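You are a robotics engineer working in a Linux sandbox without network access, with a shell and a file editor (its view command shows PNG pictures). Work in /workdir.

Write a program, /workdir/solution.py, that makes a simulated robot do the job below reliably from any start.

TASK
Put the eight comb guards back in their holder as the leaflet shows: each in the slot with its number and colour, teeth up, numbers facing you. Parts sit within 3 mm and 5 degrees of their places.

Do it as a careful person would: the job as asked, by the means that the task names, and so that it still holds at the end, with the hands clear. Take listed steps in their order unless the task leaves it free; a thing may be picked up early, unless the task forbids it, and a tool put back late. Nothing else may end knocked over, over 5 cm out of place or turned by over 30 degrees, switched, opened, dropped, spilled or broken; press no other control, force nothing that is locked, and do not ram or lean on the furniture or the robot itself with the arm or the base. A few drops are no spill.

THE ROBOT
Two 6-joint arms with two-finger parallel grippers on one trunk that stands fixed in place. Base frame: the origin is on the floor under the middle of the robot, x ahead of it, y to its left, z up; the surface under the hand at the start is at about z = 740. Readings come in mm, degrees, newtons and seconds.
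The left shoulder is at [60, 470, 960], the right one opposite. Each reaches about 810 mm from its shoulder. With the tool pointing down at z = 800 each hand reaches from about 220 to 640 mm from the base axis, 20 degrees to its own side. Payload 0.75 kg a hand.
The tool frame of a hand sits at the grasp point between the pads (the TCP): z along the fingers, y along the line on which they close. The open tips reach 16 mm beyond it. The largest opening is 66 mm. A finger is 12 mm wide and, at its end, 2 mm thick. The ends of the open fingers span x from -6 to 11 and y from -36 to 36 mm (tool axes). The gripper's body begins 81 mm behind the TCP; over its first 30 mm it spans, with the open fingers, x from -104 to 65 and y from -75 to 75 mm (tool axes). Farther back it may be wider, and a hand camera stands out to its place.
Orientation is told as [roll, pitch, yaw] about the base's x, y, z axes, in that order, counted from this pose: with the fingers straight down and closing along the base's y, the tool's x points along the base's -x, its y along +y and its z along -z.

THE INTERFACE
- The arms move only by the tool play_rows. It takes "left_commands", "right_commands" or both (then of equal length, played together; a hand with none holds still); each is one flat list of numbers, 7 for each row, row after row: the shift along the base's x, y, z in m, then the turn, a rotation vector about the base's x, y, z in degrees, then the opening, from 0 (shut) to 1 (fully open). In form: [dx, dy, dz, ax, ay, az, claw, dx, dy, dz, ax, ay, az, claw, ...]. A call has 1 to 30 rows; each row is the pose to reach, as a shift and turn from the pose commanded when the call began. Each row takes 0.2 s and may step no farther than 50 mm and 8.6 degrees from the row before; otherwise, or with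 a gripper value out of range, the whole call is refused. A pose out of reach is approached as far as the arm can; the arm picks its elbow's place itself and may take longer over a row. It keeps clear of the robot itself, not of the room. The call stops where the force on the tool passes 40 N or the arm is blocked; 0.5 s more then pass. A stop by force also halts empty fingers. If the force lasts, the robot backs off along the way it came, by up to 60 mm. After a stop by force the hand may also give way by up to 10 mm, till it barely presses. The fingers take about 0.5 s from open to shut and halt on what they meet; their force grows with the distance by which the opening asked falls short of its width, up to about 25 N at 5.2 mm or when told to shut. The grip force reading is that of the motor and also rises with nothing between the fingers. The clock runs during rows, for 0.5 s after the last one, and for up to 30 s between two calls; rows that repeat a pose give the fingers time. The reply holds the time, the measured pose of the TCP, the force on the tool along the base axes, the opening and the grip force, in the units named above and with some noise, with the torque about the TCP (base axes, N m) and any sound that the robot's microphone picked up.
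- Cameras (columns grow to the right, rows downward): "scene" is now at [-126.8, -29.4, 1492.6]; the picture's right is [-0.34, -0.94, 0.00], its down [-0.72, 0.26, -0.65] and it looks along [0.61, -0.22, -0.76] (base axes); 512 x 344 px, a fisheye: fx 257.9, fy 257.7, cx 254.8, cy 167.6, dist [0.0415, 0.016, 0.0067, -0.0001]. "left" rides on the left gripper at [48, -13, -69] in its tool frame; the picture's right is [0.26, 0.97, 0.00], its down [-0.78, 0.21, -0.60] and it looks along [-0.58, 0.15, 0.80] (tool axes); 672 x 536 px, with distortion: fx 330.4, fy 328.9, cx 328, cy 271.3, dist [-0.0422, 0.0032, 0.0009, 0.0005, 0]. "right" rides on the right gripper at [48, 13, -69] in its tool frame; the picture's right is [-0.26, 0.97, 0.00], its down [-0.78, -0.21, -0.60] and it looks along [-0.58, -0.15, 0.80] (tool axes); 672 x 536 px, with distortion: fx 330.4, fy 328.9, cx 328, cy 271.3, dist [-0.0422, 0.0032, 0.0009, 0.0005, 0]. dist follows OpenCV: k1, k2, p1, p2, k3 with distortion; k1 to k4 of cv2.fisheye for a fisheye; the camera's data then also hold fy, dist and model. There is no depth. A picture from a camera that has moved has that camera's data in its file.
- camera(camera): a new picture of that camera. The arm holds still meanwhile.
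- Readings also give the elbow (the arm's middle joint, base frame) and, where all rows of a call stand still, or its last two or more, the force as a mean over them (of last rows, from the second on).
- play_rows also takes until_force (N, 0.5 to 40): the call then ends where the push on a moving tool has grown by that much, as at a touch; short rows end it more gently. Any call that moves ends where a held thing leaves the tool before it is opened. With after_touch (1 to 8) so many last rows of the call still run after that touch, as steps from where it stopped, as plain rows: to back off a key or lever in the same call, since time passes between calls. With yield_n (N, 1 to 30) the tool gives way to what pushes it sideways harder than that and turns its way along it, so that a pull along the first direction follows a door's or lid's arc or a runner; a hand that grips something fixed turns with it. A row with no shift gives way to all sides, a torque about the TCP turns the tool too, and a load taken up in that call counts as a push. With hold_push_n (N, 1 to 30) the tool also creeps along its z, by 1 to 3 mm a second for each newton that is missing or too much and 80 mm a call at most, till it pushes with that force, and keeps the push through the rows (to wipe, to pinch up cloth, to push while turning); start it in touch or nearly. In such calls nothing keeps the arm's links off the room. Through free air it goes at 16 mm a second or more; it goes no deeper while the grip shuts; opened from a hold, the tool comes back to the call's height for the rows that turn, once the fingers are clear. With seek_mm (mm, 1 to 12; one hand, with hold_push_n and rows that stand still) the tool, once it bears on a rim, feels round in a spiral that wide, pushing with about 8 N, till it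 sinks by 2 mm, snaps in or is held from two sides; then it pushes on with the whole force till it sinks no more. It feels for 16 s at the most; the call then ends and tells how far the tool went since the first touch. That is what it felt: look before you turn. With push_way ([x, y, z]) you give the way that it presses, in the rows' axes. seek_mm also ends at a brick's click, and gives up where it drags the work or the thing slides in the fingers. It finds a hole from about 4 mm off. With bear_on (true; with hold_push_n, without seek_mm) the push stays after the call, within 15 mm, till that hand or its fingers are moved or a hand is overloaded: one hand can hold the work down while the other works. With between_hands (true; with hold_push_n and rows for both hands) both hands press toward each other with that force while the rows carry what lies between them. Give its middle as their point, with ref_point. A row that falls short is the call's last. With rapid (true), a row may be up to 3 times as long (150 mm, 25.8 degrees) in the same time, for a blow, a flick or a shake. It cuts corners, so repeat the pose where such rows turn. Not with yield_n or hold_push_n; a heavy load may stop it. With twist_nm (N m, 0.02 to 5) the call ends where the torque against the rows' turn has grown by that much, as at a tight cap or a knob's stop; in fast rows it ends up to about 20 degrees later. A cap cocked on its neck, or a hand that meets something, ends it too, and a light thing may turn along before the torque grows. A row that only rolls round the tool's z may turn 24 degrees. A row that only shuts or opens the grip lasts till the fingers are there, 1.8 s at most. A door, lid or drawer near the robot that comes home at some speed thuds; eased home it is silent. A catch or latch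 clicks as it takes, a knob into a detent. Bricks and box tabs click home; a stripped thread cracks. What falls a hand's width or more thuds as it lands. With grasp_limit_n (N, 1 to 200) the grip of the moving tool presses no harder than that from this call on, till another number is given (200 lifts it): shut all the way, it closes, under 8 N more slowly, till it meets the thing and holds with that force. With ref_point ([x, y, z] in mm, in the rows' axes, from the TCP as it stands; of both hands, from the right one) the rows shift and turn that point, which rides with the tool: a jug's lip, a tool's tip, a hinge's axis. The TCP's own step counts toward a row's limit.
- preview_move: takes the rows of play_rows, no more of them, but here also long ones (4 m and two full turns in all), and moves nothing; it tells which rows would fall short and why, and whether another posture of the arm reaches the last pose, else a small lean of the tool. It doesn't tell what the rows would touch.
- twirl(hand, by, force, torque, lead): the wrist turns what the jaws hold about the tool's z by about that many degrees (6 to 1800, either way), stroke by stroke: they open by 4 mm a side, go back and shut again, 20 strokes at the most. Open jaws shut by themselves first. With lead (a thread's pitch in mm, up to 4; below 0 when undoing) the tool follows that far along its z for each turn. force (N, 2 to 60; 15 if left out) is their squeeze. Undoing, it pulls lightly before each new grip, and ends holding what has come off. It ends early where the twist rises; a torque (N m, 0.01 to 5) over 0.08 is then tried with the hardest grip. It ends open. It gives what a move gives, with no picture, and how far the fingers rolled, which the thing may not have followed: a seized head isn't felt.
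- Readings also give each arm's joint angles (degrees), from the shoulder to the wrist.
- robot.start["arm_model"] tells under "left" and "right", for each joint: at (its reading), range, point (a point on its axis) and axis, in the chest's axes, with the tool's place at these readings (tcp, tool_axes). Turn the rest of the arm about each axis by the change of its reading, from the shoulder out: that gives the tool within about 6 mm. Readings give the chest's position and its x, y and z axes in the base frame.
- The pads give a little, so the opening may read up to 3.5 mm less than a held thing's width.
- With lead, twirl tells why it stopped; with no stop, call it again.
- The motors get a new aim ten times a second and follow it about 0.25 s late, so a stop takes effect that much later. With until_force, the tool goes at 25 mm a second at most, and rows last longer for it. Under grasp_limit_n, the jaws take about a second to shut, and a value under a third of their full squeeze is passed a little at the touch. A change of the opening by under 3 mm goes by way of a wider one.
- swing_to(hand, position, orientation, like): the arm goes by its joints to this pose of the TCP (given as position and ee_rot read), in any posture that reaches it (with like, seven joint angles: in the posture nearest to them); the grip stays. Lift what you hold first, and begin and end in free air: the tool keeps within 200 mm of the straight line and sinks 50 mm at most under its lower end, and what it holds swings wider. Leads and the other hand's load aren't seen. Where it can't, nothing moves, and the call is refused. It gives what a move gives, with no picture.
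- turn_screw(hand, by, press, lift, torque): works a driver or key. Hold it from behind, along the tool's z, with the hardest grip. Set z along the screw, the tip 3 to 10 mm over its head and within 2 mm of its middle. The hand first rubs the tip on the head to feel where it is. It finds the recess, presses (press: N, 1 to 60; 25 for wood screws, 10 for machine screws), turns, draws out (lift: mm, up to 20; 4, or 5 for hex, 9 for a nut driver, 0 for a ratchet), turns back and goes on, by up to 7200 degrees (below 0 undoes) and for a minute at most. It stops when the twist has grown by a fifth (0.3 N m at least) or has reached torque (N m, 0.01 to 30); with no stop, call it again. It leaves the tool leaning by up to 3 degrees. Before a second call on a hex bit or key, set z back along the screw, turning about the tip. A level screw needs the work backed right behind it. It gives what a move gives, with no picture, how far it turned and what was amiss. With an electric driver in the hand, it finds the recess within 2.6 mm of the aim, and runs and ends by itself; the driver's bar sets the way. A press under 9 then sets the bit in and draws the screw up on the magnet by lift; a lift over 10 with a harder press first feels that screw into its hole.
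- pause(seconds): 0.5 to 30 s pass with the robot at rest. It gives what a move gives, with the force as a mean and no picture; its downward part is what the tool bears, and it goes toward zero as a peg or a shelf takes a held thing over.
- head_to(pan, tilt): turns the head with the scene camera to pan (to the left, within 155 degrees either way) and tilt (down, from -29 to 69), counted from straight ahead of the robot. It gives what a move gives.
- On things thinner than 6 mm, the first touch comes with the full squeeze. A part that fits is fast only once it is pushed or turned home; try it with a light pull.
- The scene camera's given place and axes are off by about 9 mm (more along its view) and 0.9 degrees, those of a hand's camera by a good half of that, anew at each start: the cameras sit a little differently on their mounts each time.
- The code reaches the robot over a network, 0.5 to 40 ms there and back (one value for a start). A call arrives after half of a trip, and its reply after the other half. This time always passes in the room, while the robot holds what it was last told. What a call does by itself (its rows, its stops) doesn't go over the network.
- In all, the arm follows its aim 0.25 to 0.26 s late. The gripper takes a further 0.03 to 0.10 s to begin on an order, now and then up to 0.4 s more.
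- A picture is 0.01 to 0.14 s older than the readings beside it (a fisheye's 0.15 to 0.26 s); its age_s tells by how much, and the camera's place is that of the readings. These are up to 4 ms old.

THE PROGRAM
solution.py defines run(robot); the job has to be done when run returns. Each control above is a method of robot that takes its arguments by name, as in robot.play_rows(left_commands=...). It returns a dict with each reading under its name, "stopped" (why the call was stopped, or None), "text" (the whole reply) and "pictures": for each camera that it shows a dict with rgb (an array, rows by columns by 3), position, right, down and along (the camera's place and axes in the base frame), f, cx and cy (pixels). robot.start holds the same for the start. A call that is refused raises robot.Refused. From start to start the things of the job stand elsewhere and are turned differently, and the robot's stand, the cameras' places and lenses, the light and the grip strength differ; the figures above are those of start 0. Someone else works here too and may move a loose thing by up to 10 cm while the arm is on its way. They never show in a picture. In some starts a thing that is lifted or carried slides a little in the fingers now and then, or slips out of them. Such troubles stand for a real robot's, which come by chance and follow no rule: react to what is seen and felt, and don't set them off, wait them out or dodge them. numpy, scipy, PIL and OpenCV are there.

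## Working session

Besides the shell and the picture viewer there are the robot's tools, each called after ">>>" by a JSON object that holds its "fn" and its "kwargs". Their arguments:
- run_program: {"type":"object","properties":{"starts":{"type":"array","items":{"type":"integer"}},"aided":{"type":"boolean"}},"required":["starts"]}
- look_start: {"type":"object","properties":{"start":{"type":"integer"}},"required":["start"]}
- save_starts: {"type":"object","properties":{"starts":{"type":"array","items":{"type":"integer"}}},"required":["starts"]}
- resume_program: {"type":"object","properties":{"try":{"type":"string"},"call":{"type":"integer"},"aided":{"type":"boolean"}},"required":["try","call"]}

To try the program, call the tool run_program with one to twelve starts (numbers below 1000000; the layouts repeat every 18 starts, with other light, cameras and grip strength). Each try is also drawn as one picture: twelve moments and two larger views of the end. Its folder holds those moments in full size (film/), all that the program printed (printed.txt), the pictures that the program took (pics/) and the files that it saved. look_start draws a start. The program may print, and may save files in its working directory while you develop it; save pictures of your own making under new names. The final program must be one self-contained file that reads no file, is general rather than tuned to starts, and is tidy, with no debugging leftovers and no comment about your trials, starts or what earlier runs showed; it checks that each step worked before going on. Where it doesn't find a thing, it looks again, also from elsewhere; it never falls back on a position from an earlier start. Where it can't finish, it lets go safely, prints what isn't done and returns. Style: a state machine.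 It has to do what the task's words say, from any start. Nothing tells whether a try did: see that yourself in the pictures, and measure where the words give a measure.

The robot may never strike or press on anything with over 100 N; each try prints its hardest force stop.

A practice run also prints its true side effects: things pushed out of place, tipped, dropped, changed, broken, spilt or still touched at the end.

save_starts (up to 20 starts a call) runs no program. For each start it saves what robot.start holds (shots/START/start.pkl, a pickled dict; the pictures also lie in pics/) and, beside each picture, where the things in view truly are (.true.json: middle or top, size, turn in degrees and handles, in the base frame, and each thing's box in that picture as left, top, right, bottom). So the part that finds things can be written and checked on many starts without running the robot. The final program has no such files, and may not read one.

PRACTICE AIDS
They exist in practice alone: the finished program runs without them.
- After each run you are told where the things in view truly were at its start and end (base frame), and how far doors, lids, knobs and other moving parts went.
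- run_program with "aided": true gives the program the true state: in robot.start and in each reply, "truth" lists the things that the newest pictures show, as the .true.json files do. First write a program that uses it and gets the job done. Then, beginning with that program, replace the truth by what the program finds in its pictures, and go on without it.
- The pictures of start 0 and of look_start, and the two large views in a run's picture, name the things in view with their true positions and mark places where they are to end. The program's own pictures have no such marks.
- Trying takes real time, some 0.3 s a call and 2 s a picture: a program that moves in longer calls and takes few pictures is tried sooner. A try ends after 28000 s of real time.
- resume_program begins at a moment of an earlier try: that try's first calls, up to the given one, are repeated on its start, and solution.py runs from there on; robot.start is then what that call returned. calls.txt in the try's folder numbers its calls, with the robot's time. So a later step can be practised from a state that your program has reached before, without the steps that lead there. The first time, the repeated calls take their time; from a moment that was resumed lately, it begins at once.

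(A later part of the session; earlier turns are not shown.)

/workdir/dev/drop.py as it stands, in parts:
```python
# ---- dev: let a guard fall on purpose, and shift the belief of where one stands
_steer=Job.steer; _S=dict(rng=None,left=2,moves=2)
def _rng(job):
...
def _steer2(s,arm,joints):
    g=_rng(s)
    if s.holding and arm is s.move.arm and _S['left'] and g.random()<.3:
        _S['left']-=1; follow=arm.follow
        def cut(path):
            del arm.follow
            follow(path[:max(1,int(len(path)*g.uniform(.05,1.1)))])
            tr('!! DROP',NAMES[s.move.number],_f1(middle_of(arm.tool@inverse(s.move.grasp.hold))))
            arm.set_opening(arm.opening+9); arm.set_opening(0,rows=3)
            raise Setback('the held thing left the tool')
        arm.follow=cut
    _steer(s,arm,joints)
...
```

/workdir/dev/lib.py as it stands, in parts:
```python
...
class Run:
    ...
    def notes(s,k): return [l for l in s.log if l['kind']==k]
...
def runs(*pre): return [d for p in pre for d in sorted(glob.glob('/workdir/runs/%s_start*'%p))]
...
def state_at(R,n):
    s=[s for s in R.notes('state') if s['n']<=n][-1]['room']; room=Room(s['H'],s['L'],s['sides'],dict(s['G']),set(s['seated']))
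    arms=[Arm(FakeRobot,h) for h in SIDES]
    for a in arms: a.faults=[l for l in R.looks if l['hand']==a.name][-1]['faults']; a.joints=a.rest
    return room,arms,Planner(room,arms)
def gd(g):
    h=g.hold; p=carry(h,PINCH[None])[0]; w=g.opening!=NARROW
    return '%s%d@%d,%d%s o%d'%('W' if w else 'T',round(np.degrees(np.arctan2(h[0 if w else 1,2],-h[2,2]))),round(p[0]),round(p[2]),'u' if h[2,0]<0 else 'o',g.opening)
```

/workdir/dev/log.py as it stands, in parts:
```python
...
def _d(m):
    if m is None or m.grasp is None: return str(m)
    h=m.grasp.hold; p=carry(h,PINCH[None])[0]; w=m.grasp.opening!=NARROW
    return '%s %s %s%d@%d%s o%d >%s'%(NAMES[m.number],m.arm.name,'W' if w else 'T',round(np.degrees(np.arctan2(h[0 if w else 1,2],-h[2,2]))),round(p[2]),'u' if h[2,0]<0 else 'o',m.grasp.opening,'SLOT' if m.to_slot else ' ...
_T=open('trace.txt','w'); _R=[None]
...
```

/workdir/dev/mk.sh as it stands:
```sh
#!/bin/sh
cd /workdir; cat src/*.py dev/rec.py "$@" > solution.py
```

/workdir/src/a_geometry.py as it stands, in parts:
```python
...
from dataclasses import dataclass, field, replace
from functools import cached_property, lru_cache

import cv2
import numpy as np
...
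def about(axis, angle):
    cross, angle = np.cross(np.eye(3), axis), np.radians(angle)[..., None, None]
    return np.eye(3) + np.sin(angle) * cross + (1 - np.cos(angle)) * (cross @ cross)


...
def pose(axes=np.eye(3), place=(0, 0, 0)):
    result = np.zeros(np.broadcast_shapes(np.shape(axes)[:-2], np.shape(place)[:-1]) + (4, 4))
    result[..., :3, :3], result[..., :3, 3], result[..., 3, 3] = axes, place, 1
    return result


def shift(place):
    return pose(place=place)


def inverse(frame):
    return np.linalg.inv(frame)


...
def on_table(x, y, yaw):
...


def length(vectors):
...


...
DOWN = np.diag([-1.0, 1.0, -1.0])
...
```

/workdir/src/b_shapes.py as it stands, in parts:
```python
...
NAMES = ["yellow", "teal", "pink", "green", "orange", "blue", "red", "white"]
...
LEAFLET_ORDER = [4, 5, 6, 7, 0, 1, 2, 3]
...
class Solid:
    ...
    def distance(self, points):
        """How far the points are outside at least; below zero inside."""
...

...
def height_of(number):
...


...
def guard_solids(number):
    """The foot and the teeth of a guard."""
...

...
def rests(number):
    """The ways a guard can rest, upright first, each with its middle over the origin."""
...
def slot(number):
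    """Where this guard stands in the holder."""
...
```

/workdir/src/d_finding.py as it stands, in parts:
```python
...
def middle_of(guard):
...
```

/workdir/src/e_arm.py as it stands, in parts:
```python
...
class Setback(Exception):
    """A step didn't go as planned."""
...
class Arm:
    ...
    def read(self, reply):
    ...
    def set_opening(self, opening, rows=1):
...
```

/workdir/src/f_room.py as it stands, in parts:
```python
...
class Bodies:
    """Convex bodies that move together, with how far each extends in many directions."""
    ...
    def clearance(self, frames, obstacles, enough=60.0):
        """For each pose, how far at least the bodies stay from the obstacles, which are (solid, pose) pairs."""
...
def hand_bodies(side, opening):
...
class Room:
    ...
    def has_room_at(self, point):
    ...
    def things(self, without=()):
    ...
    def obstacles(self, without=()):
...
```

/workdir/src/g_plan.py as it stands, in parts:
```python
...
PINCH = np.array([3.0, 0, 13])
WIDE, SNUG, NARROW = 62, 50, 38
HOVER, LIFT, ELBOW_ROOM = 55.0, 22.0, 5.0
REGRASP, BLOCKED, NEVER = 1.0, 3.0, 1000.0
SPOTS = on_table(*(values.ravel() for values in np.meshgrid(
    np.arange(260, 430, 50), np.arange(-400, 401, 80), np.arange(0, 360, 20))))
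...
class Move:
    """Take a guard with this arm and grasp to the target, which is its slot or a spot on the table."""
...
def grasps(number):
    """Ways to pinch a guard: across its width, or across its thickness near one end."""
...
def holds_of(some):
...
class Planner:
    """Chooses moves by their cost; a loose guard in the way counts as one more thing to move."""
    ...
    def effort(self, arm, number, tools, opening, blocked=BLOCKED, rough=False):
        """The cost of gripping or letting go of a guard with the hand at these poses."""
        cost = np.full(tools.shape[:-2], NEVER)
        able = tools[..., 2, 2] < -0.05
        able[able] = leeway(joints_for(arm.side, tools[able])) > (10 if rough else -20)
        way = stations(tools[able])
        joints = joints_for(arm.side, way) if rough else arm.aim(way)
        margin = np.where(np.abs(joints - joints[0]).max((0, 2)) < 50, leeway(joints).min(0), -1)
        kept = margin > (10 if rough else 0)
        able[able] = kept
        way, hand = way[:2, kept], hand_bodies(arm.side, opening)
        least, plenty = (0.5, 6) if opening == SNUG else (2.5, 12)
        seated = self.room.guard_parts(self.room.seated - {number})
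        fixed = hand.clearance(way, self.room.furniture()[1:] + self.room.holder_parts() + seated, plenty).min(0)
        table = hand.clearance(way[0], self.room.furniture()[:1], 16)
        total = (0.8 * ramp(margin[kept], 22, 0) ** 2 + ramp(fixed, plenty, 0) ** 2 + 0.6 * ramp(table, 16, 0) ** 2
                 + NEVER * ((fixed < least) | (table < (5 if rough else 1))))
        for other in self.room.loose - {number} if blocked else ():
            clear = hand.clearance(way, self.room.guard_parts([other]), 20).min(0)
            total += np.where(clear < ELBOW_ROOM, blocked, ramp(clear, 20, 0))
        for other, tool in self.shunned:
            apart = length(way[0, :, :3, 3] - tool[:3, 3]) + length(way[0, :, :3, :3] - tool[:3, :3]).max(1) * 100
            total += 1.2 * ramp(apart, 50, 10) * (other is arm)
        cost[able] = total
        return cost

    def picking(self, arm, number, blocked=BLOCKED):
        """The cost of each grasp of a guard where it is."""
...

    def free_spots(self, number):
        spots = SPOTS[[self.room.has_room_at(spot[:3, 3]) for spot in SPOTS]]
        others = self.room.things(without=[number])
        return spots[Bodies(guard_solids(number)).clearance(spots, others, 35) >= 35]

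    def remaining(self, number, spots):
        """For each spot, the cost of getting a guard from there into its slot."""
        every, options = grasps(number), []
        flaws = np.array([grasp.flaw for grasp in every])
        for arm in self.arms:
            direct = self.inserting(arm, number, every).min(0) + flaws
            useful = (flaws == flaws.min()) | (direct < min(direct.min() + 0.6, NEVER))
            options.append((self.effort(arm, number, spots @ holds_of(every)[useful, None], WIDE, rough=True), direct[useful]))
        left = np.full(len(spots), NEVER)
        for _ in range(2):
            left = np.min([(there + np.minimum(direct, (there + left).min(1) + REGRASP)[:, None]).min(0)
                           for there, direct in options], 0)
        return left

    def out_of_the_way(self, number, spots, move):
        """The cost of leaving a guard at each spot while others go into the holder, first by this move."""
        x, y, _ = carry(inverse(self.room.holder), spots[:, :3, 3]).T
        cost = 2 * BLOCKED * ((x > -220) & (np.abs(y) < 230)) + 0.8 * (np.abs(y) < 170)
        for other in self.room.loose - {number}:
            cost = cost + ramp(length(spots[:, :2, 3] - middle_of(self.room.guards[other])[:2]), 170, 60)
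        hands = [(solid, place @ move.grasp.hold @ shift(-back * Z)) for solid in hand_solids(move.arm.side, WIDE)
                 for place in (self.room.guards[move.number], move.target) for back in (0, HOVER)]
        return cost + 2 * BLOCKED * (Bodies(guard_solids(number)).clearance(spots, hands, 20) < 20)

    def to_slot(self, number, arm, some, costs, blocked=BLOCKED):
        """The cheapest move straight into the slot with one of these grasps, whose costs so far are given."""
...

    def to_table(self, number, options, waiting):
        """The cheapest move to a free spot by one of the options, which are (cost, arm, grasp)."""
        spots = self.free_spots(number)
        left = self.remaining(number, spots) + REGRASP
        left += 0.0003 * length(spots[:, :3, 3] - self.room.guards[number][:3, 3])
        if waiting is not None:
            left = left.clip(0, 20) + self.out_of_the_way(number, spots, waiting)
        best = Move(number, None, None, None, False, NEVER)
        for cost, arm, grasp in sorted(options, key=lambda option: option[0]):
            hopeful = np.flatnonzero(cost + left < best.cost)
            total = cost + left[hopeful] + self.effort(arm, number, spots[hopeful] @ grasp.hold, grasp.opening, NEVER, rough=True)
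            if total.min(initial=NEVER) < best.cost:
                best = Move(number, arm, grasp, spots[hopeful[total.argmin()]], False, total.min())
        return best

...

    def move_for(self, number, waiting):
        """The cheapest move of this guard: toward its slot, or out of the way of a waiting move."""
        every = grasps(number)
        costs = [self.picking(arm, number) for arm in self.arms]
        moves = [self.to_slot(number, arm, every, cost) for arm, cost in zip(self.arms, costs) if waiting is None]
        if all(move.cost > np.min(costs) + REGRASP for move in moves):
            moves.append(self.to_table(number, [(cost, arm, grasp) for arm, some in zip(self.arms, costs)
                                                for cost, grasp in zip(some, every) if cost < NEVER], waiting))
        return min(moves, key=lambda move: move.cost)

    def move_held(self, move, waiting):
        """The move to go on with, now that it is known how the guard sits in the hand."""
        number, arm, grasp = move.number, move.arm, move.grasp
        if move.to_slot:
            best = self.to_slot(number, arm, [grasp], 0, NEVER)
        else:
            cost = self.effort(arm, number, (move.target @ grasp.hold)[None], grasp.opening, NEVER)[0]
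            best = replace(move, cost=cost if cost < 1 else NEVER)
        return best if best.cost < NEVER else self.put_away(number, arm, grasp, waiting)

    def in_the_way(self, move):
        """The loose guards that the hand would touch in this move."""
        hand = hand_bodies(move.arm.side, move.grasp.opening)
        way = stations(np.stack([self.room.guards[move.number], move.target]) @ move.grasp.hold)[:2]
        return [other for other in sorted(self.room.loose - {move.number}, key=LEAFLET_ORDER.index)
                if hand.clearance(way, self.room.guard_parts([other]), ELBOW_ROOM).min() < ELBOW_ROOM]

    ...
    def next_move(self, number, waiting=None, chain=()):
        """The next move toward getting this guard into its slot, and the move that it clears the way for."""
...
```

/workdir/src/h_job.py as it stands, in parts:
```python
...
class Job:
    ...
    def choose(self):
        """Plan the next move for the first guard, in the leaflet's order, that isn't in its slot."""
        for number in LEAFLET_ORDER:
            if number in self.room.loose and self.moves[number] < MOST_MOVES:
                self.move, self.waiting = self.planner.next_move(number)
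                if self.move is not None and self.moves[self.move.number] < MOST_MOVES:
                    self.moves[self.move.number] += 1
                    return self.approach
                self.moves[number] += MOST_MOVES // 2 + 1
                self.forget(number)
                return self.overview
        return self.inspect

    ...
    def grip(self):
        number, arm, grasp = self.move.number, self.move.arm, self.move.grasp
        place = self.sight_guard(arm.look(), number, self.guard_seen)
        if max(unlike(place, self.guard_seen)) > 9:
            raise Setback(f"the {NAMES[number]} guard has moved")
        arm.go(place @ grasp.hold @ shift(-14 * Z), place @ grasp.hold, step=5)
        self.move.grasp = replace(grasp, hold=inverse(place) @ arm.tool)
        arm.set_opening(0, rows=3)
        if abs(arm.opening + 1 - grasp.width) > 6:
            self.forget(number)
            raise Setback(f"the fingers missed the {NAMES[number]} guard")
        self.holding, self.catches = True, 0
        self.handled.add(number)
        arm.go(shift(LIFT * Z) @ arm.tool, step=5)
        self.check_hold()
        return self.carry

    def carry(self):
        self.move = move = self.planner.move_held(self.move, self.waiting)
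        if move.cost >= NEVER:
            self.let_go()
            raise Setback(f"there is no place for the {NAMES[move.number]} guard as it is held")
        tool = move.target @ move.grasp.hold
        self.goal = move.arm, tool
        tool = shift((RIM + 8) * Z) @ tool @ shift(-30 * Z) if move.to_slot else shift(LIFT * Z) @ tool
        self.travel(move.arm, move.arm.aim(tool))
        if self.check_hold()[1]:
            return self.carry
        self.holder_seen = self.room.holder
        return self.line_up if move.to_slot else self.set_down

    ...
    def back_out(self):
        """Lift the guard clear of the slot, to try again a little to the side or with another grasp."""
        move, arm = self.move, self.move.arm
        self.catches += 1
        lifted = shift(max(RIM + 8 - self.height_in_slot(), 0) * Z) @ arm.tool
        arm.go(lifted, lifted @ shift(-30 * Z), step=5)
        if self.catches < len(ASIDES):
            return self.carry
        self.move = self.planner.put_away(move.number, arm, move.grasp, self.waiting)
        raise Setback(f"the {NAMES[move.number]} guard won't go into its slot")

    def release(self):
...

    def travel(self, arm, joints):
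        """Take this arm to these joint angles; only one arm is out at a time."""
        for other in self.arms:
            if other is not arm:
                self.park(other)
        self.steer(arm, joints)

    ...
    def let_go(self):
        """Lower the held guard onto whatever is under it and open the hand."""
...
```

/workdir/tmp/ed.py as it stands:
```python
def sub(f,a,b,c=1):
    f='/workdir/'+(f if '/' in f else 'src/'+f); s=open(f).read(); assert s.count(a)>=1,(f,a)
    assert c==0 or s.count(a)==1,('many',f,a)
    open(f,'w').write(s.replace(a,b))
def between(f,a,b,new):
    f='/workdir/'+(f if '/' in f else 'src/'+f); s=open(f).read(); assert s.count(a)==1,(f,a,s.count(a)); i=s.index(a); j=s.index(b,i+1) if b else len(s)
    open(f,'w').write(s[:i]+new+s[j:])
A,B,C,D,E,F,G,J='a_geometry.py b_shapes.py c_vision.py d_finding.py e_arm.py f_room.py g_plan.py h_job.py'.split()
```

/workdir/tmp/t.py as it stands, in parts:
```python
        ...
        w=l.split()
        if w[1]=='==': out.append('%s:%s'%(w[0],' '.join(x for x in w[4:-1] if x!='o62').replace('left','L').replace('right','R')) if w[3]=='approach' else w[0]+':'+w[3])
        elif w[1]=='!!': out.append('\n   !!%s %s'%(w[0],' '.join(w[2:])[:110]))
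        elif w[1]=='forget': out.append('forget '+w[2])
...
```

```bash
cd /workdir; export OMP_NUM_THREADS=1 OPENBLAS_NUM_THREADS=1; python - <<'E'
import sys; sys.path.insert(0,'tmp')
from ed import *
sub(G,'(table < (5 if rough else 1))','(table < (2 if rough else 0))')
between(G,'    def free_spots(','    def remaining(','''    def free_spots(self, number, rest):
        spots = SPOTS[[self.room.has_room_at(spot[:3, 3]) for spot in SPOTS]] @ rest
        others = self.room.things(without=[number])
        return spots[Bodies(guard_solids(number)).clearance(spots, others, 35) >= 35]

''')
sub(G,'"""For each spot, the cost of getting a guard from there into its slot."""','"""For each spot where a guard may stand, the cost of getting it from there into its slot."""')
sub(G,'''    def out_of_the_way(''','''    def standing_up(self, number, places, spots, left):
        """For each place where a guard may lie, the cost of standing it on one of the spots, with what is left from there."""
        costs = [np.full(len(places), NEVER)]
        for arm, opening in product(self.arms, (WIDE, NARROW)):
            some = [grasp for grasp in grasps(number) if grasp.opening == opening
                    and max(grasp.hold[2, 2], (places[:1] @ grasp.hold)[:, 2, 2].sum()) < -0.45]
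            holds, flaws = holds_of(some)[:, None], np.array([grasp.flaw for grasp in some])
            onward = (self.effort(arm, number, spots @ holds, opening, rough=True) + left).min(1, initial=NEVER) + flaws
            costs += list(self.effort(arm, number, places @ holds, opening, rough=True) + onward[:, None])
        return np.min(costs, 0)

    def out_of_the_way(''')
between(G,'    def to_table(self','    def move_for(','''    def to_spot(self, number, options, waiting, spots, left):
        """The cheapest move to one of the spots by one of the options, which are (cost, arm, grasp)."""
        left = left + 0.0003 * length(spots[:, :3, 3] - self.room.guards[number][:3, 3])
        if waiting is not None:
            left = left.clip(0, 20) + self.out_of_the_way(number, spots, waiting)
        best = Move(number, None, None, None, False, NEVER)
        for cost, arm, grasp in sorted(options, key=lambda option: option[0]):
            hopeful = np.flatnonzero(cost + left < best.cost)
            total = cost + left[hopeful] + self.effort(arm, number, spots[hopeful] @ grasp.hold, grasp.opening, NEVER, rough=True)
            if total.min(initial=NEVER) < best.cost:
                best = Move(number, arm, grasp, spots[hopeful[total.argmin()]], False, total.min())
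        return best

    def to_table(self, number, options, waiting):
        """The cheapest move that leaves a guard on the table: upright, or else lying so that it can be stood up."""
        upright, *lying = rests(number)
        spots = self.free_spots(number, upright)
        left = self.remaining(number, spots) + REGRASP
        best = self.to_spot(number, options, waiting, spots, left)
        for rest in lying:
            if any(best.cost > cost + left.min(initial=NEVER) + 3 * REGRASP for cost, _, _ in options):
                places = self.free_spots(number, rest)[::5]
                onward = self.standing_up(number, places, spots[::5], left[::5]) + REGRASP
                best = min(best, self.to_spot(number, options, waiting, places, onward), key=lambda move: move.cost)
        return best

    def put_away(self, move, waiting):
        """The cheapest move that leaves the guard of this move, which is in the hand, on the table."""
        return self.to_table(move.number, [(0, move.arm, move.grasp)], waiting)

''')
between(G,'    def move_held(self','    def in_the_way(','''    def move_held(self, move, waiting):
        """The move to go on with, now that it is known how the guard sits in the hand."""
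        number, arm, grasp = move.number, move.arm, move.grasp
        if move.to_slot:
            best = self.to_slot(number, arm, [grasp], 0, NEVER)
        else:
            cost = self.effort(arm, number, (move.target @ grasp.hold)[None], grasp.opening, NEVER)[0]
            best = replace(move, cost=cost if cost < 1.2 else NEVER)
        return best if best.cost < NEVER else self.put_away(move, waiting)

''')
sub(G,'''        best = Move(number, None, None, None, False, NEVER)
''','''        best = Move(number, None, None, None, False, NEVER)
''')
sub(A,'from functools import cached_property, lru_cache\n','from functools import cached_property, lru_cache\nfrom itertools import product\n')
sub(J,'''        self.move = self.planner.put_away(move.number, arm, move.grasp, self.waiting)
        raise Setback(f"the {NAMES[move.number]} guard won't go into its slot")
''','''        self.take_up(self.planner.put_away(move, self.waiting))
        raise Setback(f"the {NAMES[move.number]} guard won't go into its slot")
''')
sub(J,'''        self.move = move = self.planner.move_held(self.move, self.waiting)
        if move.cost >= NEVER:
            self.let_go()
            raise Setback(f"there is no place for the {NAMES[move.number]} guard as it is held")
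''','''        move = self.take_up(self.planner.move_held(self.move, self.waiting))
''')
sub(J,'''    def travel(self, arm, joints):''','''    def take_up(self, move):
        """Go on with this move of the held guard, or let go of the guard if the move can't be made."""
        if move.cost >= NEVER:
            self.let_go()
            raise Setback(f"there is no place for the {NAMES[move.number]} guard as it is held")
        self.move = move
        return move

    def travel(self, arm, joints):''')
E
cat > tmp/p3.py <<'E'
import sys; sys.path.insert(0,'dev')
from lib import *
rng=np.random.default_rng(int(sys.argv[1])); D=runs('022')
def md(m): return '%s%s:%s>%s[%.1f]'%(NAMES[m.number][0],m.arm.name[0].upper(),gd(m.grasp),'S' if m.to_slot else '(%d,%d%s)'%(*m.target[:2,3],'' if m.target[2,2]>.9 else ' lie'),m.cost)
for k in range(int(sys.argv[2])):
    R=Run(D[rng.integers(len(D))]); st=[s for s in R.notes('state') if s['name']=='release']; s=st[rng.integers(len(st)-1)]; room,arms,P=state_at(R,s['n'])
    n=[k for k in LEAFLET_ORDER if k in room.loose][0]; r=rng.integers(1,5)
    while 1:
        g=on_table(rng.uniform(240,660),rng.uniform(room.sides[0]+80,480),rng.uniform(0,360))@rests(n)[r]
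        if Bodies(guard_solids(n)).clearance(g,room.obstacles([n])[1:])>0 and room.has_room_at(g[:3,3]): break
    room.guards[n]=g; t=time.time(); out=[]
    while n not in room.seated and len(out)<9:
        m,w=P.next_move(n)
        if m is None: out.append('FAIL gap %.0f'%Bodies(guard_solids(n)).clearance(room.guards[n],room.obstacles([n])[1:])); break
        out.append(('*' if w else '')+md(m)); room.guards[m.number]=m.target
        if m.to_slot: room.seated.add(n)
    print(r,middle_of(g)[:2].round(),carry(inverse(room.holder),middle_of(g)[None])[0,:2].round(),'%.0fs'%(time.time()-t),' '.join(out).replace(' o62','').replace(' o38',''),flush=True)
E
python tmp/p3.py 0 14 > tmp/o0 2>&1 & python tmp/p3.py 1 14 > tmp/o1 2>&1; wait; cat tmp/o0 tmp/o1 | cut -c1-200
```

```text
3 [ 257. -465.] [-296. -495.] 5s tR:T-120@0,14o>(410,-346 lie)[3.4] tR:T-40@0,14o>(260,-80)[2.0] tL:W50@-1,38u>S[0.2]
4 [495. 204.] [-58. 175.] 6s tL:T90@0,14u>(432,253 lie)[3.4] tL:T40@0,14o>(360,320)[2.0] tL:W40@-1,38u>S[0.2]
2 [241. 340.] [-310.  309.] 1s gL:W58@-2,48u>S[1.7]
3 [314. 345.] [-244.  319.] 1s pL:T-50@0,14u>(410,0)[2.1] pR:W50@-1,38u>S[0.3]
2 [ 252. -413.] [-358. -396.] 4s wR:W110@-3,17o>(305,-344 lie)[3.3] wR:W60@-1,38u>S[0.3]
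3 [ 498. -143.] [ -52. -171.] 5s *pR:W-10@0,30o>(410,-320)[1.5] yR:T-30@0,14o>(310,0)[1.8] yL:W30@0,30u>S[0.1]
2 [297. 205.] [-259.  179.] 4s gL:W100@-1,38o>(355,25 lie)[3.3] gR:W70@-1,38u>S[0.5]
2 [444. 369.] [-106.  337.] 2s wL:W55@-1,38u>(410,0)[1.5] wR:W55@-1,38u>S[0.2]
3 [375.  83.] [-177.   51.] 4s FAIL gap 60
2 [275. 316.] [-276.  285.] 0s pL:W55@-1,38u>S[0.8]
4 [ 265. -196.] [-287. -226.] 12s *wR:W38@-2,56o>(360,-400)[1.9] bR:T110@0,14u>(301,55 lie)[3.9] bL:T50@5,50u>(410,160)[2.3] bL:W55@-1,38u>S[0.3]
2 [ 574. -259.] [  22. -290.] 3s gR:W100@-1,38u>(429,-256 lie)[3.3] gR:W65@-1,38u>S[0.5]
4 [278.  69.] [-274.   38.] 3s FAIL gap 29
3 [324. 422.] [-233.  397.] 1s gL:T-50@0,14u>(410,0)[2.0] gR:W55@-1,38u>S[0.2]
4 [301. 428.] [-254.  398.] 6s yL:T100@0,14o>(418,344 lie)[3.3] yL:T40@0,14o>(360,320)[1.8] yL:W30@0,30u>S[0.1]
2 [252. 242.] [-303.  209.] 3s gL:W110@-1,38o>(355,25 lie)[3.4] gR:W65@-1,38u>S[0.5]
2 [ 409. -305.] [-140. -330.] 1s wR:W60@-1,38u>S[0.2]
4 [358. -28.] [-195.  -53.] 2s bL:T55@5,50o>(360,240)[3.2] bL:W50@-1,38u>S[0.3]
1 [ 467. -249.] [ -84. -281.] 2s gR:W-45@4,48o>(410,-240)[1.9] gR:W60@-1,38u>S[0.2]
4 [ 457. -412.] [ -95. -443.] 2s rR:T68@6,52u>(410,-80)[2.7] rR:W60@-1,38u>S[0.6]
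2 [ 625. -491.] [  78. -518.] 0s pR:W70@-1,38u>S[1.1]
2 [266. 127.] [-289.   94.] 0s gR:W55@-1,38u>S[0.9]
4 [ 556. -380.] [   6. -403.] 6s tR:T90@0,14u>(251,-104 lie)[3.6] tL:T30@0,14o>(360,400)[2.1] tL:W40@-1,38u>S[0.2]
3 [ 571. -343.] [  20. -372.] 9s oR:T-90@0,14o>(410,-346 lie)[4.1] oR:T-42@3,48u>(260,0)[2.2] *bL:T45@5,50o>(410,400)[3.2] oL:W40@-1,38u>S[0.0]
2 [599. 343.] [ 52. 306.] 5s bL:W80@-1,38u>S[1.2]
2 [ 355. -533.] [-256. -516.] 4s wR:W80@-1,38o>(414,-344 lie)[2.4] wR:W60@-1,38u>S[0.3]
2 [ 358. -319.] [-192. -349.] 2s tR:W55@-2,44o>(360,-160)[3.4] tL:W40@-1,38u>S[0.5]
4 [ 645. -336.] [  92. -367.] 1s gR:T55@0,14u>(410,-80)[2.5] gR:W60@-1,38u>S[0.2]
```

```bash
cd /workdir; export OMP_NUM_THREADS=1 OPENBLAS_NUM_THREADS=1; python - <<'E'
s=open('tmp/p3.py').read()
s=s.replace("room.guards[n]=g; t=time.time(); out=[]","room.guards[n]=g; t=time.time(); out=[]\n    if len(sys.argv)>3:\n        if str(k) not in sys.argv[3:]: continue\n        m=P.move_for(n,None); print(NAMES[n],m.cost,m.grasp and md(m),m.grasp and P.in_the_way(m),{NAMES[o]:middle_of(room.guards[o])[:2].round() for o in room.loose},g[:3,2])\n        for a in arms:\n            c=P.picking(a,n); print([(gd(grasps(n)[i]),float(c[i].round(1))) for i in np.argsort(c)[:6] if c[i]<NEVER])")
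open('tmp/p3.py','w').write(s)
E
python tmp/p3.py 0 14 8 12
```

```text
white 1000.0 None None {'yellow': array([ 541., -289.]), 'teal': array([583., 503.]), 'pink': array([ 416., -219.]), 'green': array([585., 371.]), 'white': array([375.,  83.])} [0.85 0.52 0.  ]
[('T-90@0,14o o38', 0.5), ('T-110@0,14o o38', 0.5), ('T-100@0,14o o38', 0.5), ('T-80@0,14o o38', 0.5), ('T-60@0,14o o38', 0.5), ('T-120@0,14u o38', 0.5)]
[('T-120@0,14u o38', 0.5), ('T-110@0,14o o38', 0.6), ('T-110@0,14u o38', 0.6), ('T-130@0,14u o38', 0.9), ('T-100@0,14o o38', 0.9), ('T-120@0,14o o38', 1.0)]
3 [375.  83.] [-177.   51.] 7s FAIL gap 60
white 1000.0 None None {'yellow': array([ 541., -289.]), 'teal': array([583., 503.]), 'pink': array([ 416., -219.]), 'green': array([585., 371.]), 'white': array([278.,  69.])} [-0.95 -0.3   0.  ]
[('T110@0,14u o38', 0.5), ('T90@0,14u o38', 0.5), ('T100@0,14u o38', 0.5), ('T100@0,14o o38', 0.5), ('T80@0,14o o38', 0.5), ('T90@0,14o o38', 0.5)]
[('T80@0,14u o38', 0.7), ('T80@0,14o o38', 0.7), ('T90@0,14u o38', 0.8), ('T90@0,14o o38', 0.9), ('T90@0,14o o38', 1.4)]
4 [278.  69.] [-274.   38.] 7s FAIL gap 29
```

```bash
cd /workdir; export OMP_NUM_THREADS=1 OPENBLAS_NUM_THREADS=1; cat > tmp/p4.py <<'E'
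import sys; sys.path.insert(0,'dev')
from lib import *
for n in (0,3,5,6,7):
    G={}
    for g in grasps(n):
        if g.opening==NARROW and g.hold[2,0]<0:
            p=carry(g.hold,PINCH[None])[0].round(); a=np.degrees(np.arctan2(g.hold[1,2],-g.hold[2,2]))
            if abs(a)<75: G.setdefault((*p.tolist(),float(round(g.width))),[]).append(round(a))
    print(n,[(k,min(v),max(v)) for k,v in G.items()])
    top,teeth=height_of(n),guard_solids(n)[1]; guard=[(s,np.eye(4)) for s in guard_solids(n)]
    back_at = lambda z: next(x for x in np.arange(25, 0, -0.25) if teeth.distance(np.array([x, 0, z])) <= 0)
    if n>5:
      for z in (14,20,36,top-12):
        x,w=(0,14) if z<26 else (back_at(z+6)/2-3,back_at(z+6)+6)
        h=pose(about(X,np.array([30,40,50,60]))@about(Z,90)@DOWN,(x,-14,z))@shift(-PINCH)
        print('  ',z,x,w,hand_bodies(1,38).clearance(h,guard),hand_bodies(1,w).clearance(h,guard))
E
python tmp/p4.py
```

```text
0 [((0.0, -14.0, 14.0, 14.0), -70, 70), ((-3.0, -14.0, 36.0, 7.0), 25, 70), ((-3.0, -14.0, 40.0, 6.0), 25, 38), ((0.0, 14.0, 14.0, 14.0), -70, 70), ((-3.0, 14.0, 36.0, 7.0), -70, -25), ((-3.0, 14.0, 40.0, 6.0), -38, -25)]
3 [((0.0, -14.0, 14.0, 14.0), -70, 70), ((1.0, -14.0, 36.0, 14.0), 25, 70), ((2.0, -14.0, 46.0, 16.0), 25, 70), ((0.0, 14.0, 14.0, 14.0), -70, 70), ((1.0, 14.0, 36.0, 14.0), -70, -25), ((2.0, 14.0, 46.0, 16.0), -70, -25)]
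5 [((0.0, -14.0, 14.0, 14.0), 65, 70), ((5.0, -14.0, 50.0, 22.0), 25, 70), ((0.0, 14.0, 14.0, 14.0), -70, -70), ((5.0, 14.0, 50.0, 22.0), -70, -25)]
6 [((0.0, -14.0, 14.0, 14.0), 65, 70), ((6.0, -14.0, 52.0, 24.0), 25, 70), ((0.0, 14.0, 14.0, 14.0), -70, -70), ((6.0, 14.0, 52.0, 24.0), -70, -25)]
   14 0 14 [2.09 2.16 4.59 6.29] [-9.85 -6.49 -4.06 -2.36]
   20 0 14 [1.57 0.67 2.36 3.49] [-10.37  -8.07  -6.29  -5.16]
   36 3.0 18.0 [3.18 2.54 2.54 2.54] [-6.77 -7.46 -7.46 -7.46]
   52.0 6.25 24.5 [5.79 5.79 5.79 5.79] [-0.96 -0.96 -0.96 -0.96]
7 [((0.0, -14.0, 14.0, 14.0), 65, 70), ((0.0, 14.0, 14.0, 14.0), -70, -70)]
   14 0 14 [-0.88  0.41  4.59  6.29] [-11.48  -8.24  -4.06  -2.36]
   20 0 14 [-1.4  -1.17  2.36  3.49] [-12.57  -9.82  -6.29  -5.16]
   36 3.625 19.25 [0.83 0.07 0.   0.  ] [-8.5  -9.26 -7.72 -8.13]
   54.0 7.75 27.5 [4.13 4.13 4.13 4.13] [-1.12 -1.12 -1.12 -1.12]
```

```bash
cd /workdir; export OMP_NUM_THREADS=1 OPENBLAS_NUM_THREADS=1; python - <<'E'
import sys; sys.path.insert(0,'tmp')
from ed import *
sub(G,'WIDE, SNUG, NARROW = 62, 50, 38','WIDE, SNUG, NARROW = 62, 50, 43')
sub(J,'''                self.move, self.waiting = self.planner.next_move(number)
''','''                self.move, self.waiting = self.planner.next_move(number)
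                if self.move is None:
                    self.move, self.waiting = Planner(replace(self.room, seated=set()), self.arms).next_move(number)
''')
sub(J,'''        self.handled.add(number)
''','''        self.handled.add(number)
        self.room.seated.discard(number)
''')
sub('dev/drop.py','left=2,moves=2','left=4,moves=1')
sub('dev/drop.py','g.random()<.3','g.random()<.35')
sub('dev/drop.py',"arm.set_opening(arm.opening+9); arm.set_opening(0,rows=3)","arm.set_opening(arm.opening+14,rows=2); arm.set_opening(0,rows=3)")
sub('tmp/t.py',"if x!='o62'","if x[0]!='o' or x[1]=='r'")
sub('tmp/t.py',"elif w[1]=='!!': out","elif w[1]=='!!' and 'left the tool' not in l: out")
sub('dev/log.py',"else '(%d,%d)'%tuple(m.target[:2,3]))","else '(%d,%d%s)'%(*m.target[:2,3],'' if m.target[2,2]>.9 else 'lie'))")
E
python tmp/p3.py 0 14 8 12 | tail -n +4 | grep -v '^\[' | cut -c1-200; sh dev/mk.sh dev/log.py dev/drop.py
```

```text
3 [375.  83.] [-177.   51.] 3s wL:T-53@8,54u o43>(410,0)[2.3] wR:W60@-1,38u>S[0.2]
white 3.74959841706743 wL:T90@0,14u o43>(343,60 lie)[3.7] [] {'yellow': array([ 541., -289.]), 'teal': array([583., 503.]), 'pink': array([ 416., -219.]), 'green': array([585., 371.]), 'white': array(
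4 [278.  69.] [-274.   38.] 9s wL:T90@0,14u o43>(343,60 lie)[3.7] wL:T42@8,54o o43>(260,0)[2.2] wR:W60@-1,38u>S[0.2]
```

>>> {"fn": "run_program", "kwargs": {"starts": [124,125,126,127,128,129]}}

```text
start 124: the program ran to its end; ended at 1190 s after 513 calls; force stops 0; side effects: none; picture: runs/024_start124/film.png
truly, at the start (base frame, mm): yellow comb guard middle [538.0, -291.0, 766.0], turned -37.0 degrees; teal comb guard middle [583.0, 500.0, 767.0], turned 84.0 degrees; pink comb guard middle [412.0, -221.0, 768.0], turned -103.0 degrees; green comb guard middle [586.0, 368.0, 769.0], turned -145.0 degrees; orange comb guard middle [389.0, 336.0, 770.0], turned 157.0 degrees; blue comb guard middle [546.0, -125.0, 771.0], turned 16.0 degrees; red comb guard middle [348.0, 63.0, 772.0], turned 1.0 degrees; white comb guard middle [422.0, -149.0, 773.0], turned 148.0 degrees
truly, at the end (base frame, mm): yellow comb guard middle [522.0, 120.0, 780.0], turned -90.0 degrees; teal comb guard middle [522.0, 60.0, 781.0], turned -90.0 degrees; pink comb guard middle [522.0, -1.0, 782.0], turned -90.0 degrees; orange comb guard middle [590.0, 120.0, 804.0], turned -90.0 degrees; blue comb guard middle [592.0, 60.0, 805.0], turned -90.0 degrees; red comb guard middle [594.0, 0.0, 806.0], turned -90.0 degrees; white comb guard middle [595.0, -60.0, 807.0], turned -90.0 degrees
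approach: the orange guard isn't where it was
carry: the held thing left the tool
carry: the held thing left the tool
approach: the yellow guard isn't where it was
carry: the held thing left the tool
carry: the held thing left the tool
Not in the holder: green
cpu 185

start 125: the program ran to its end; ended at 1612 s after 628 calls; force stops 0; side effects: none; picture: runs/024_start125/film.png
truly, at the start (base frame, mm): yellow comb guard middle [543.0, -187.0, 766.0], turned -14.0 degrees; teal comb guard middle [379.0, -74.0, 767.0], turned -148.0 degrees; pink comb guard middle [462.0, -283.0, 768.0], turned -106.0 degrees; green comb guard middle [645.0, 193.0, 769.0], turned -153.0 degrees; orange comb guard middle [438.0, 37.0, 770.0], turned 75.0 degrees; blue comb guard middle [328.0, -13.0, 771.0], turned 123.0 degrees; red comb guard middle [686.0, 343.0, 772.0], turned -139.0 degrees; white comb guard middle [448.0, -103.0, 773.0], turned 89.0 degrees; comb guard leaflet middle [800.0, 74.0, 873.0], turned -89.0 degrees
truly, at the end (base frame, mm): yellow comb guard middle [522.0, 120.0, 780.0], turned -90.0 degrees; teal comb guard middle [522.0, 60.0, 781.0], turned -90.0 degrees; pink comb guard middle [522.0, 0.0, 782.0], turned -90.0 degrees; green comb guard middle [523.0, -60.0, 783.0], turned -90.0 degrees; orange comb guard middle [590.0, 120.0, 804.0], turned -90.0 degrees; blue comb guard middle [592.0, 60.0, 805.0], turned -90.0 degrees; red comb guard middle [594.0, 0.0, 806.0], turned -90.0 degrees; white comb guard middle [595.0, -60.0, 807.0], turned -90.0 degrees
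approach: the orange guard isn't where it was
carry: the held thing left the tool
carry: the right arm didn't get there: stopped in row 11 (right hand): the held thing left the tool; the commanded pose is now the measured one
carry: the held thing left the tool
carry: the held thing left the tool
All eight guards are in the holder.
cpu 388

start 126: the program ran to its end; ended at 1557 s after 720 calls; force stops 4, the hardest at 51 N; side effects: none; picture: runs/024_start126/film.png
truly, at the start (base frame, mm): yellow comb guard middle [574.0, -305.0, 766.0], turned -16.0 degrees; teal comb guard middle [456.0, 79.0, 767.0], turned 6.0 degrees; pink comb guard middle [314.0, -321.0, 768.0], turned -149.0 degrees; green comb guard middle [581.0, 391.0, 769.0], turned 17.0 degrees; orange comb guard middle [620.0, 301.0, 770.0], turned -90.0 degrees; blue comb guard middle [488.0, -177.0, 771.0], turned -101.0 degrees; red comb guard middle [454.0, 407.0, 772.0], turned 67.0 degrees; white comb guard middle [385.0, 53.0, 773.0], turned -36.0 degrees
truly, at the end (base frame, mm): yellow comb guard middle [522.0, 121.0, 780.0], turned -90.0 degrees; teal comb guard middle [522.0, 60.0, 781.0], turned -90.0 degrees; pink comb guard middle [522.0, 0.0, 782.0], turned -90.0 degrees; green comb guard middle [523.0, -60.0, 783.0], turned -90.0 degrees; orange comb guard middle [590.0, 120.0, 804.0], turned -90.0 degrees; blue comb guard middle [591.0, 60.0, 805.0], turned -90.0 degrees; red comb guard middle [593.0, 0.0, 806.0], turned -90.0 degrees; white comb guard middle [595.0, -60.0, 807.0], turned -90.0 degrees
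carry: the held thing left the tool
carry: the held thing left the tool
approach: the red guard isn't where it was
carry: the held thing left the tool
carry: the held thing left the tool
grip: the left arm didn't get there: stopped in row 8 (left hand): the force on the tool passed its limit at 40 N (the readings are from after the stop); the commanded pose is now the measured one
grip: the left arm didn't get there: stopped in row 8 (left hand): the force on the tool passed its limit at 40 N (the readings are from after the stop); the commanded pose is now the measured one
grip: the left arm didn't get there: stopped in row 7 (left hand): the force on the tool passed its limit at 40 N (the readings are from after the stop); the commanded pose is now the measured one
grip: the left arm didn't get there: stopped in row 9 (left hand): the force on the tool passed its limit at 51 N (the readings are from after the stop); the commanded pose is now the measured one
back_out: the teal guard won't go into its slot
All eight guards are in the holder.
cpu 294

start 127: the program ran to its end; ended at 1162 s after 570 calls; force stops 0; side effects: none; picture: runs/024_start127/film.png
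truly, at the start (base frame, mm): yellow comb guard middle [373.0, -71.0, 766.0], turned -57.0 degrees; teal comb guard middle [423.0, 54.0, 767.0], turned 57.0 degrees; pink comb guard middle [548.0, -338.0, 768.0], turned 120.0 degrees; green comb guard middle [628.0, 266.0, 769.0], turned -56.0 degrees; orange comb guard middle [728.0, 285.0, 770.0], turned -123.0 degrees; blue comb guard middle [417.0, 154.0, 771.0], turned -75.0 degrees; red comb guard middle [293.0, 113.0, 772.0], turned -154.0 degrees; white comb guard middle [509.0, -188.0, 773.0], turned 88.0 degrees
truly, at the end (base frame, mm): yellow comb guard middle [522.0, 120.0, 780.0], turned -90.0 degrees; teal comb guard middle [522.0, 60.0, 781.0], turned -90.0 degrees; pink comb guard middle [522.0, 0.0, 782.0], turned -90.0 degrees; green comb guard middle [523.0, -60.0, 783.0], turned -90.0 degrees; orange comb guard middle [590.0, 120.0, 804.0], turned -90.0 degrees; blue comb guard middle [591.0, 60.0, 805.0], turned -90.0 degrees; red comb guard middle [593.0, 0.0, 806.0], turned -89.0 degrees; white comb guard middle [595.0, -60.0, 807.0], turned -90.0 degrees
carry: the held thing left the tool
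approach: the orange guard isn't where it was
carry: the held thing left the tool
carry: the held thing left the tool
carry: the held thing left the tool
All eight guards are in the holder.
cpu 106

start 128: the program ran to its end; ended at 1425 s after 650 calls; force stops 0; side effects: none; picture: runs/024_start128/film.png
truly, at the start (base frame, mm): yellow comb guard middle [468.0, -244.0, 766.0], turned 106.0 degrees; teal comb guard middle [426.0, 15.0, 767.0], turned -156.0 degrees; pink comb guard middle [701.0, -266.0, 768.0], turned -5.0 degrees; green comb guard middle [598.0, 289.0, 769.0], turned 65.0 degrees; orange comb guard middle [450.0, 340.0, 770.0], turned 107.0 degrees; blue comb guard middle [347.0, -193.0, 771.0], turned 108.0 degrees; red comb guard middle [400.0, 137.0, 772.0], turned -33.0 degrees; white comb guard middle [362.0, -396.0, 773.0], turned 88.0 degrees
truly, at the end (base frame, mm): yellow comb guard middle [522.0, 120.0, 780.0], turned -90.0 degrees; teal comb guard middle [522.0, 61.0, 781.0], turned -90.0 degrees; pink comb guard middle [522.0, 0.0, 782.0], turned -90.0 degrees; green comb guard middle [523.0, -60.0, 783.0], turned -90.0 degrees; orange comb guard middle [590.0, 120.0, 804.0], turned -90.0 degrees; blue comb guard middle [591.0, 61.0, 805.0], turned -90.0 degrees; red comb guard middle [594.0, 0.0, 806.0], turned -90.0 degrees; white comb guard middle [595.0, -60.0, 807.0], turned -90.0 degrees
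carry: the held thing left the tool
carry: the held thing left the tool
carry: the held thing left the tool
grip: the orange guard isn't where it was
approach: the orange guard isn't where it was
carry: the held thing left the tool
grip: the pink guard isn't where it was
All eight guards are in the holder.
cpu 196

start 129: the program ran to its end; ended at 1259 s after 568 calls; force stops 0; side effects: none; picture: runs/024_start129/film.png
truly, at the start (base frame, mm): yellow comb guard middle [556.0, -159.0, 766.0], turned 80.0 degrees; teal comb guard middle [270.0, 197.0, 767.0], turned 104.0 degrees; pink comb guard middle [359.0, -94.0, 768.0], turned 52.0 degrees; green comb guard middle [412.0, 68.0, 769.0], turned 165.0 degrees; orange comb guard middle [497.0, 329.0, 770.0], turned 142.0 degrees; blue comb guard middle [656.0, -158.0, 771.0], turned 97.0 degrees; red comb guard middle [430.0, -43.0, 772.0], turned 151.0 degrees; white comb guard middle [416.0, -258.0, 773.0], turned -172.0 degrees; comb guard leaflet middle [792.0, 120.0, 873.0], turned -88.0 degrees
truly, at the end (base frame, mm): yellow comb guard middle [522.0, 120.0, 780.0], turned -90.0 degrees; teal comb guard middle [522.0, 60.0, 781.0], turned -90.0 degrees; pink comb guard middle [522.0, 0.0, 782.0], turned -90.0 degrees; green comb guard middle [523.0, -60.0, 783.0], turned -90.0 degrees; orange comb guard middle [590.0, 120.0, 804.0], turned -90.0 degrees; blue comb guard middle [591.0, 60.0, 805.0], turned -90.0 degrees; red comb guard middle [593.0, 0.0, 806.0], turned -90.0 degrees; white comb guard middle [595.0, -60.0, 807.0], turned -90.0 degrees
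carry: the held thing left the tool
approach: the orange guard isn't where it was
carry: the held thing left the tool
carry: the held thing left the tool
carry: the held thing left the tool
All eight guards are in the holder.
cpu 140
```

```bash
cd /workdir; python tmp/t.py 024 | sed 's/ \[[0-9.]*\]//g;s/ | /|/g' | cut -c1-420
```

```text
# 024_start124
anyhow yellow 0.49|anyhow yellow 0.38|
   !!92 SHIFT orange 388.9 339.8 766.0 > 458.5 348.8 766.0|92:orange L W40@38u >SLOT|low99 0.11/479|forget orange|
   !!99 approach Setback("the orange guard isn't where it was")|108:orange L W40@38u >SLOT|
   !!120 DROP orange 538.1 226.1 827.7|forget orange|133:orange L W80@30u >SLOT|161:blue R W20@38o >(310,-160)|
   !!174 DROP blue 310.3 -160.0 785.8|forget blue|187:blue L W60@38u >SLOT|217:red R W60@38u >SLOT|245:white R W0@38o >(410,-80)|269:white R W60@38u >SLOT|297:yellow R W0@30o >(360,-80)|forget yellow|
   !!300 approach Setback("the yellow guard isn't where it was")|anyhow yellow 0.42|314:yellow R W0@30o >(360,-80)|339:yellow L W30@30u >SLOT|371:teal L W-10@30u >(410,400)|
   !!381 DROP teal 473.2 420.6 788.0|forget teal|392:teal L W65@38u >SLOT|418:pink R W40@38u >SLOT|443:green L W10@30o >(310,80)|467:green R W60@38u >SLOT|
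   !!478 DROP green 274.3 -18.5 843.9|forget green|forget green|492:overview|forget green|499:overview|507:inspect
# 024_start125

   !!74 SHIFT orange 446.0 38.4 766.0 > 431.8 74.6 766.0|74:orange L W-10@38u >(410,80)|low77 0.11/403|forget orange|
   !!77 approach Setback("the orange guard isn't where it was")|85:orange L W-20@38o >(360,80)|108:orange L W40@38u >SLOT|134:blue L W40@45u >SLOT|160:red L W60@38u >SLOT|
   !!173 DROP red 545.2 21.0 862.3|forget red|low184 0.14/297|forget red|low186 0.13/356|forget red|forget red|low193 0.12/314|forget red|anyhow red 0.70|low195 0.14/341|forget red|low198 0.40/88|forget red|anyhow red 0.82|low203 0.20/318|forget red|anyhow red 0.81|low205 0.22/278|forget red|anyhow red 0.51|anyhow red 0.50|anyhow red 0.76|low247 0.14/306|forget red|low249 0.19/425|forget red|anyhow red 0.68|low253 0.
   !!348 DROP red 477.8 -168.9 818.5|forget red|forget yellow|365:red R W70@54u >SLOT|392:teal L W30@30u >(310,240) *|
   !!402 DROP teal 386.2 -72.2 813.7|forget teal|414:teal L W30@30u >(310,240) *|440:white R W60@38u >SLOT|468:yellow R W30@30u >(360,0)|491:yellow L W30@30u >SLOT|515:teal L W40@38u >SLOT|542:pink R W50@38u >SLOT|569:green L W40@38o >(410,0)|596:green R W55@38u >SLOT|622:inspect
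# 024_start126
anyhow green 0.44|forget teal|96:orange L W30@38u >SLOT|
   !!108 DROP orange 615.1 291.8 793.7|low113 0.41/535|130:blue R W0@38o >(310,-80)|
   !!141 DROP blue 412.8 -125.5 809.7|forget blue|152:blue L W42@52u >SLOT|
   !!178 SHIFT red 457.3 406.1 766.0 > 474.6 446.3 766.0|178:red L W0@38o >(310,0)|low181 0.20/356|forget red|
   !!181 approach Setback("the red guard isn't where it was")|191:red L W10@38o >(260,0)|low204 0.38/301|213:red R W55@38u >SLOT|
   !!225 DROP red 382.9 -127.9 804.1|forget red|236:red R W70@54u >SLOT|266:white R W30@38u >SLOT|290:yellow R W10@30u >(360,-80)|314:yellow L W30@38u >SLOT|
   !!340 DROP yellow 505.8 123.5 823.5|forget yellow|forget yellow|forget yellow|anyhow yellow 0.71|forget yellow|anyhow yellow 0.70|358:teal L W-30@38o >(310,240) *|383:yellow L W90@17u >(390,223lie)|
   !!389 grip Setback("the left arm didn't get there: stopped in row 8 (left hand): the force on the tool passed its li|397:yellow L W90@17o >(414,294lie)|
   !!404 grip Setback("the left arm didn't get there: stopped in row 8 (left hand): the force on the tool passed its li|413:yellow L W120@17u >(397,377lie)|
   !!420 grip Setback("the left arm didn't get there: stopped in row 7 (left hand): the force on the tool passed its li|429:yellow L W65@17o >(390,223lie)|452:yellow L W65@30u >SLOT|
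   !!458 grip Setback("the left arm didn't get there: stopped in row 9 (left hand): the force on the tool passed its li|466:yellow L W55@42u >SLOT|494:teal L W40@38u >SLOT|
   !!585 back_out Setback("the teal guard won't go into its slot")|(32 overs)|602:teal L W55@38u >SLOT|633:pink R W30@38u >SLOT|662:green L W-10@30u >(310,80)|low675 0.25/380|low680 0.38/463|684:green R W60@38u >SLOT|714:inspect
# 024_start127
75:orange L W38@50u >SLOT|
   !!87 DROP orange 727.8 274.0 839.2|forget orange|98:orange L W35@50u >(410,240)|
   !!122 SHIFT orange 409.7 239.2 766.0 > 332.8 291.5 766.0|122:orange L W50@30u >SLOT|low126 0.11/412|forget orange|
   !!126 approach Setback("the orange guard isn't where it was")|142:orange L W60@38u >SLOT|
   !!154 DROP orange 340.9 294.5 804.6|forget orange|165:orange L W68@50u >SLOT|
   !!175 DROP orange 494.4 224.0 826.7|forget orange|186:orange L W90@38u >(429,336lie)|
   !!199 DROP orange 412.2 320.7 773.1|forget orange|211:orange L W50@30u >SLOT|238:blue L W30@52u >SLOT|262:red L W-10@38o >(310,80)|286:red R W50@38u >SLOT|312:white R W-20@38o >(410,-160)|335:white R W60@38u >SLOT|365:yellow R W0@30o >(360,-80)|389:yellow L W30@30u >SLOT|414:teal L W-10@30u >(360,80)|440:teal L W55@38u >SLOT|468:pink R W-10@30u >(410,-320)|490:pink R W50@38u >SLOT|515:green L W30@38o >(410,0)|538:
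# 024_start128
anyhow pink 0.44|88:orange L W30@38u >SLOT|
   !!102 DROP orange 473.0 332.3 806.0|forget orange|114:orange L W-50@30u >(410,320)|
   !!126 DROP orange 366.3 351.0 804.9|forget orange|138:orange L W-100@17o >(373,377lie)|
   !!148 DROP orange 330.9 391.5 781.1|forget orange|159:orange L W-90@17o >(397,377lie)|low164 0.02/459|forget orange|
   !!164 grip Setback("the orange guard isn't where it was")|174:orange L W-90@17o >(347,297lie)|
   !!197 SHIFT orange 360.7 319.4 747.0 > 406.6 343.9 747.0|197:orange L W-50@30u >(410,400)|low200 0.07/448|forget orange|
   !!200 approach Setback("the orange guard isn't where it was")|208:orange L W-50@30u >(410,400)|
   !!219 DROP orange 410.0 399.4 787.6|238:orange L W60@38u >SLOT|264:blue R W-10@38u >(310,0)|low269 0.40/469|low273 0.40/454|low277 0.39/455|286:blue L W55@38u >SLOT|(9 overs)|329:red L W50@54u >SLOT|354:white R W0@38o >(410,-320)|376:white R W55@38u >SLOT|406:yellow R W-10@30u >(310,-80)|428:yellow L W30@30u >SLOT|453:teal L W25@44u >SLOT|487:teal L W60@38u >SLOT|519:pink R T-40@14u >(410,-240)|forget pink|
   !!524 grip Setback("the pink guard isn't where it was")|anyhow pink 0.38|anyhow pink 0.41|541:pink R T-40@14o >(260,-80)|567:pink L W50@38u >SLOT|594:green L W-20@30u >(360,0)|616:green R W60@38u >SLOT|644:inspect
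# 024_start129
75:orange L W30@38u >SLOT|
   !!88 DROP orange 513.5 321.8 805.5|forget orange|
   !!102 SHIFT orange 485.1 376.1 747.0 > 445.7 412.1 747.0|102:orange L W-50@30u >(410,320)|low106 0.03/409|forget orange|
   !!106 approach Setback("the orange guard isn't where it was")|115:orange L W-50@30u >(410,320)|
   !!125 DROP orange 377.0 302.6 800.1|forget orange|138:orange L W-50@30u >(410,240)|162:orange L W60@38u >SLOT|190:blue R W-30@38o >(310,0)|216:blue L W55@38u >SLOT|248:red L W48@54u >SLOT|275:white R W50@38u >SLOT|
   !!286 DROP white 518.4 -136.5 817.5|forget white|anyhow white 0.74|anyhow white 0.77|302:white R W-60@30u >(410,-320)|326:white R W70@56u >SLOT|354:yellow R W-20@30u >(310,0)|377:yellow L W30@30u >SLOT|
   !!388 DROP yellow 447.9 144.0 838.3|forget yellow|403:yellow L T-40@14o >(410,160)|427:yellow L W40@42u >SLOT|452:teal L W30@38u >SLOT|479:pink R W40@38u >SLOT|510:green L W10@30o >(310,80)|534:green R W60@38u >SLOT|562:inspect
```

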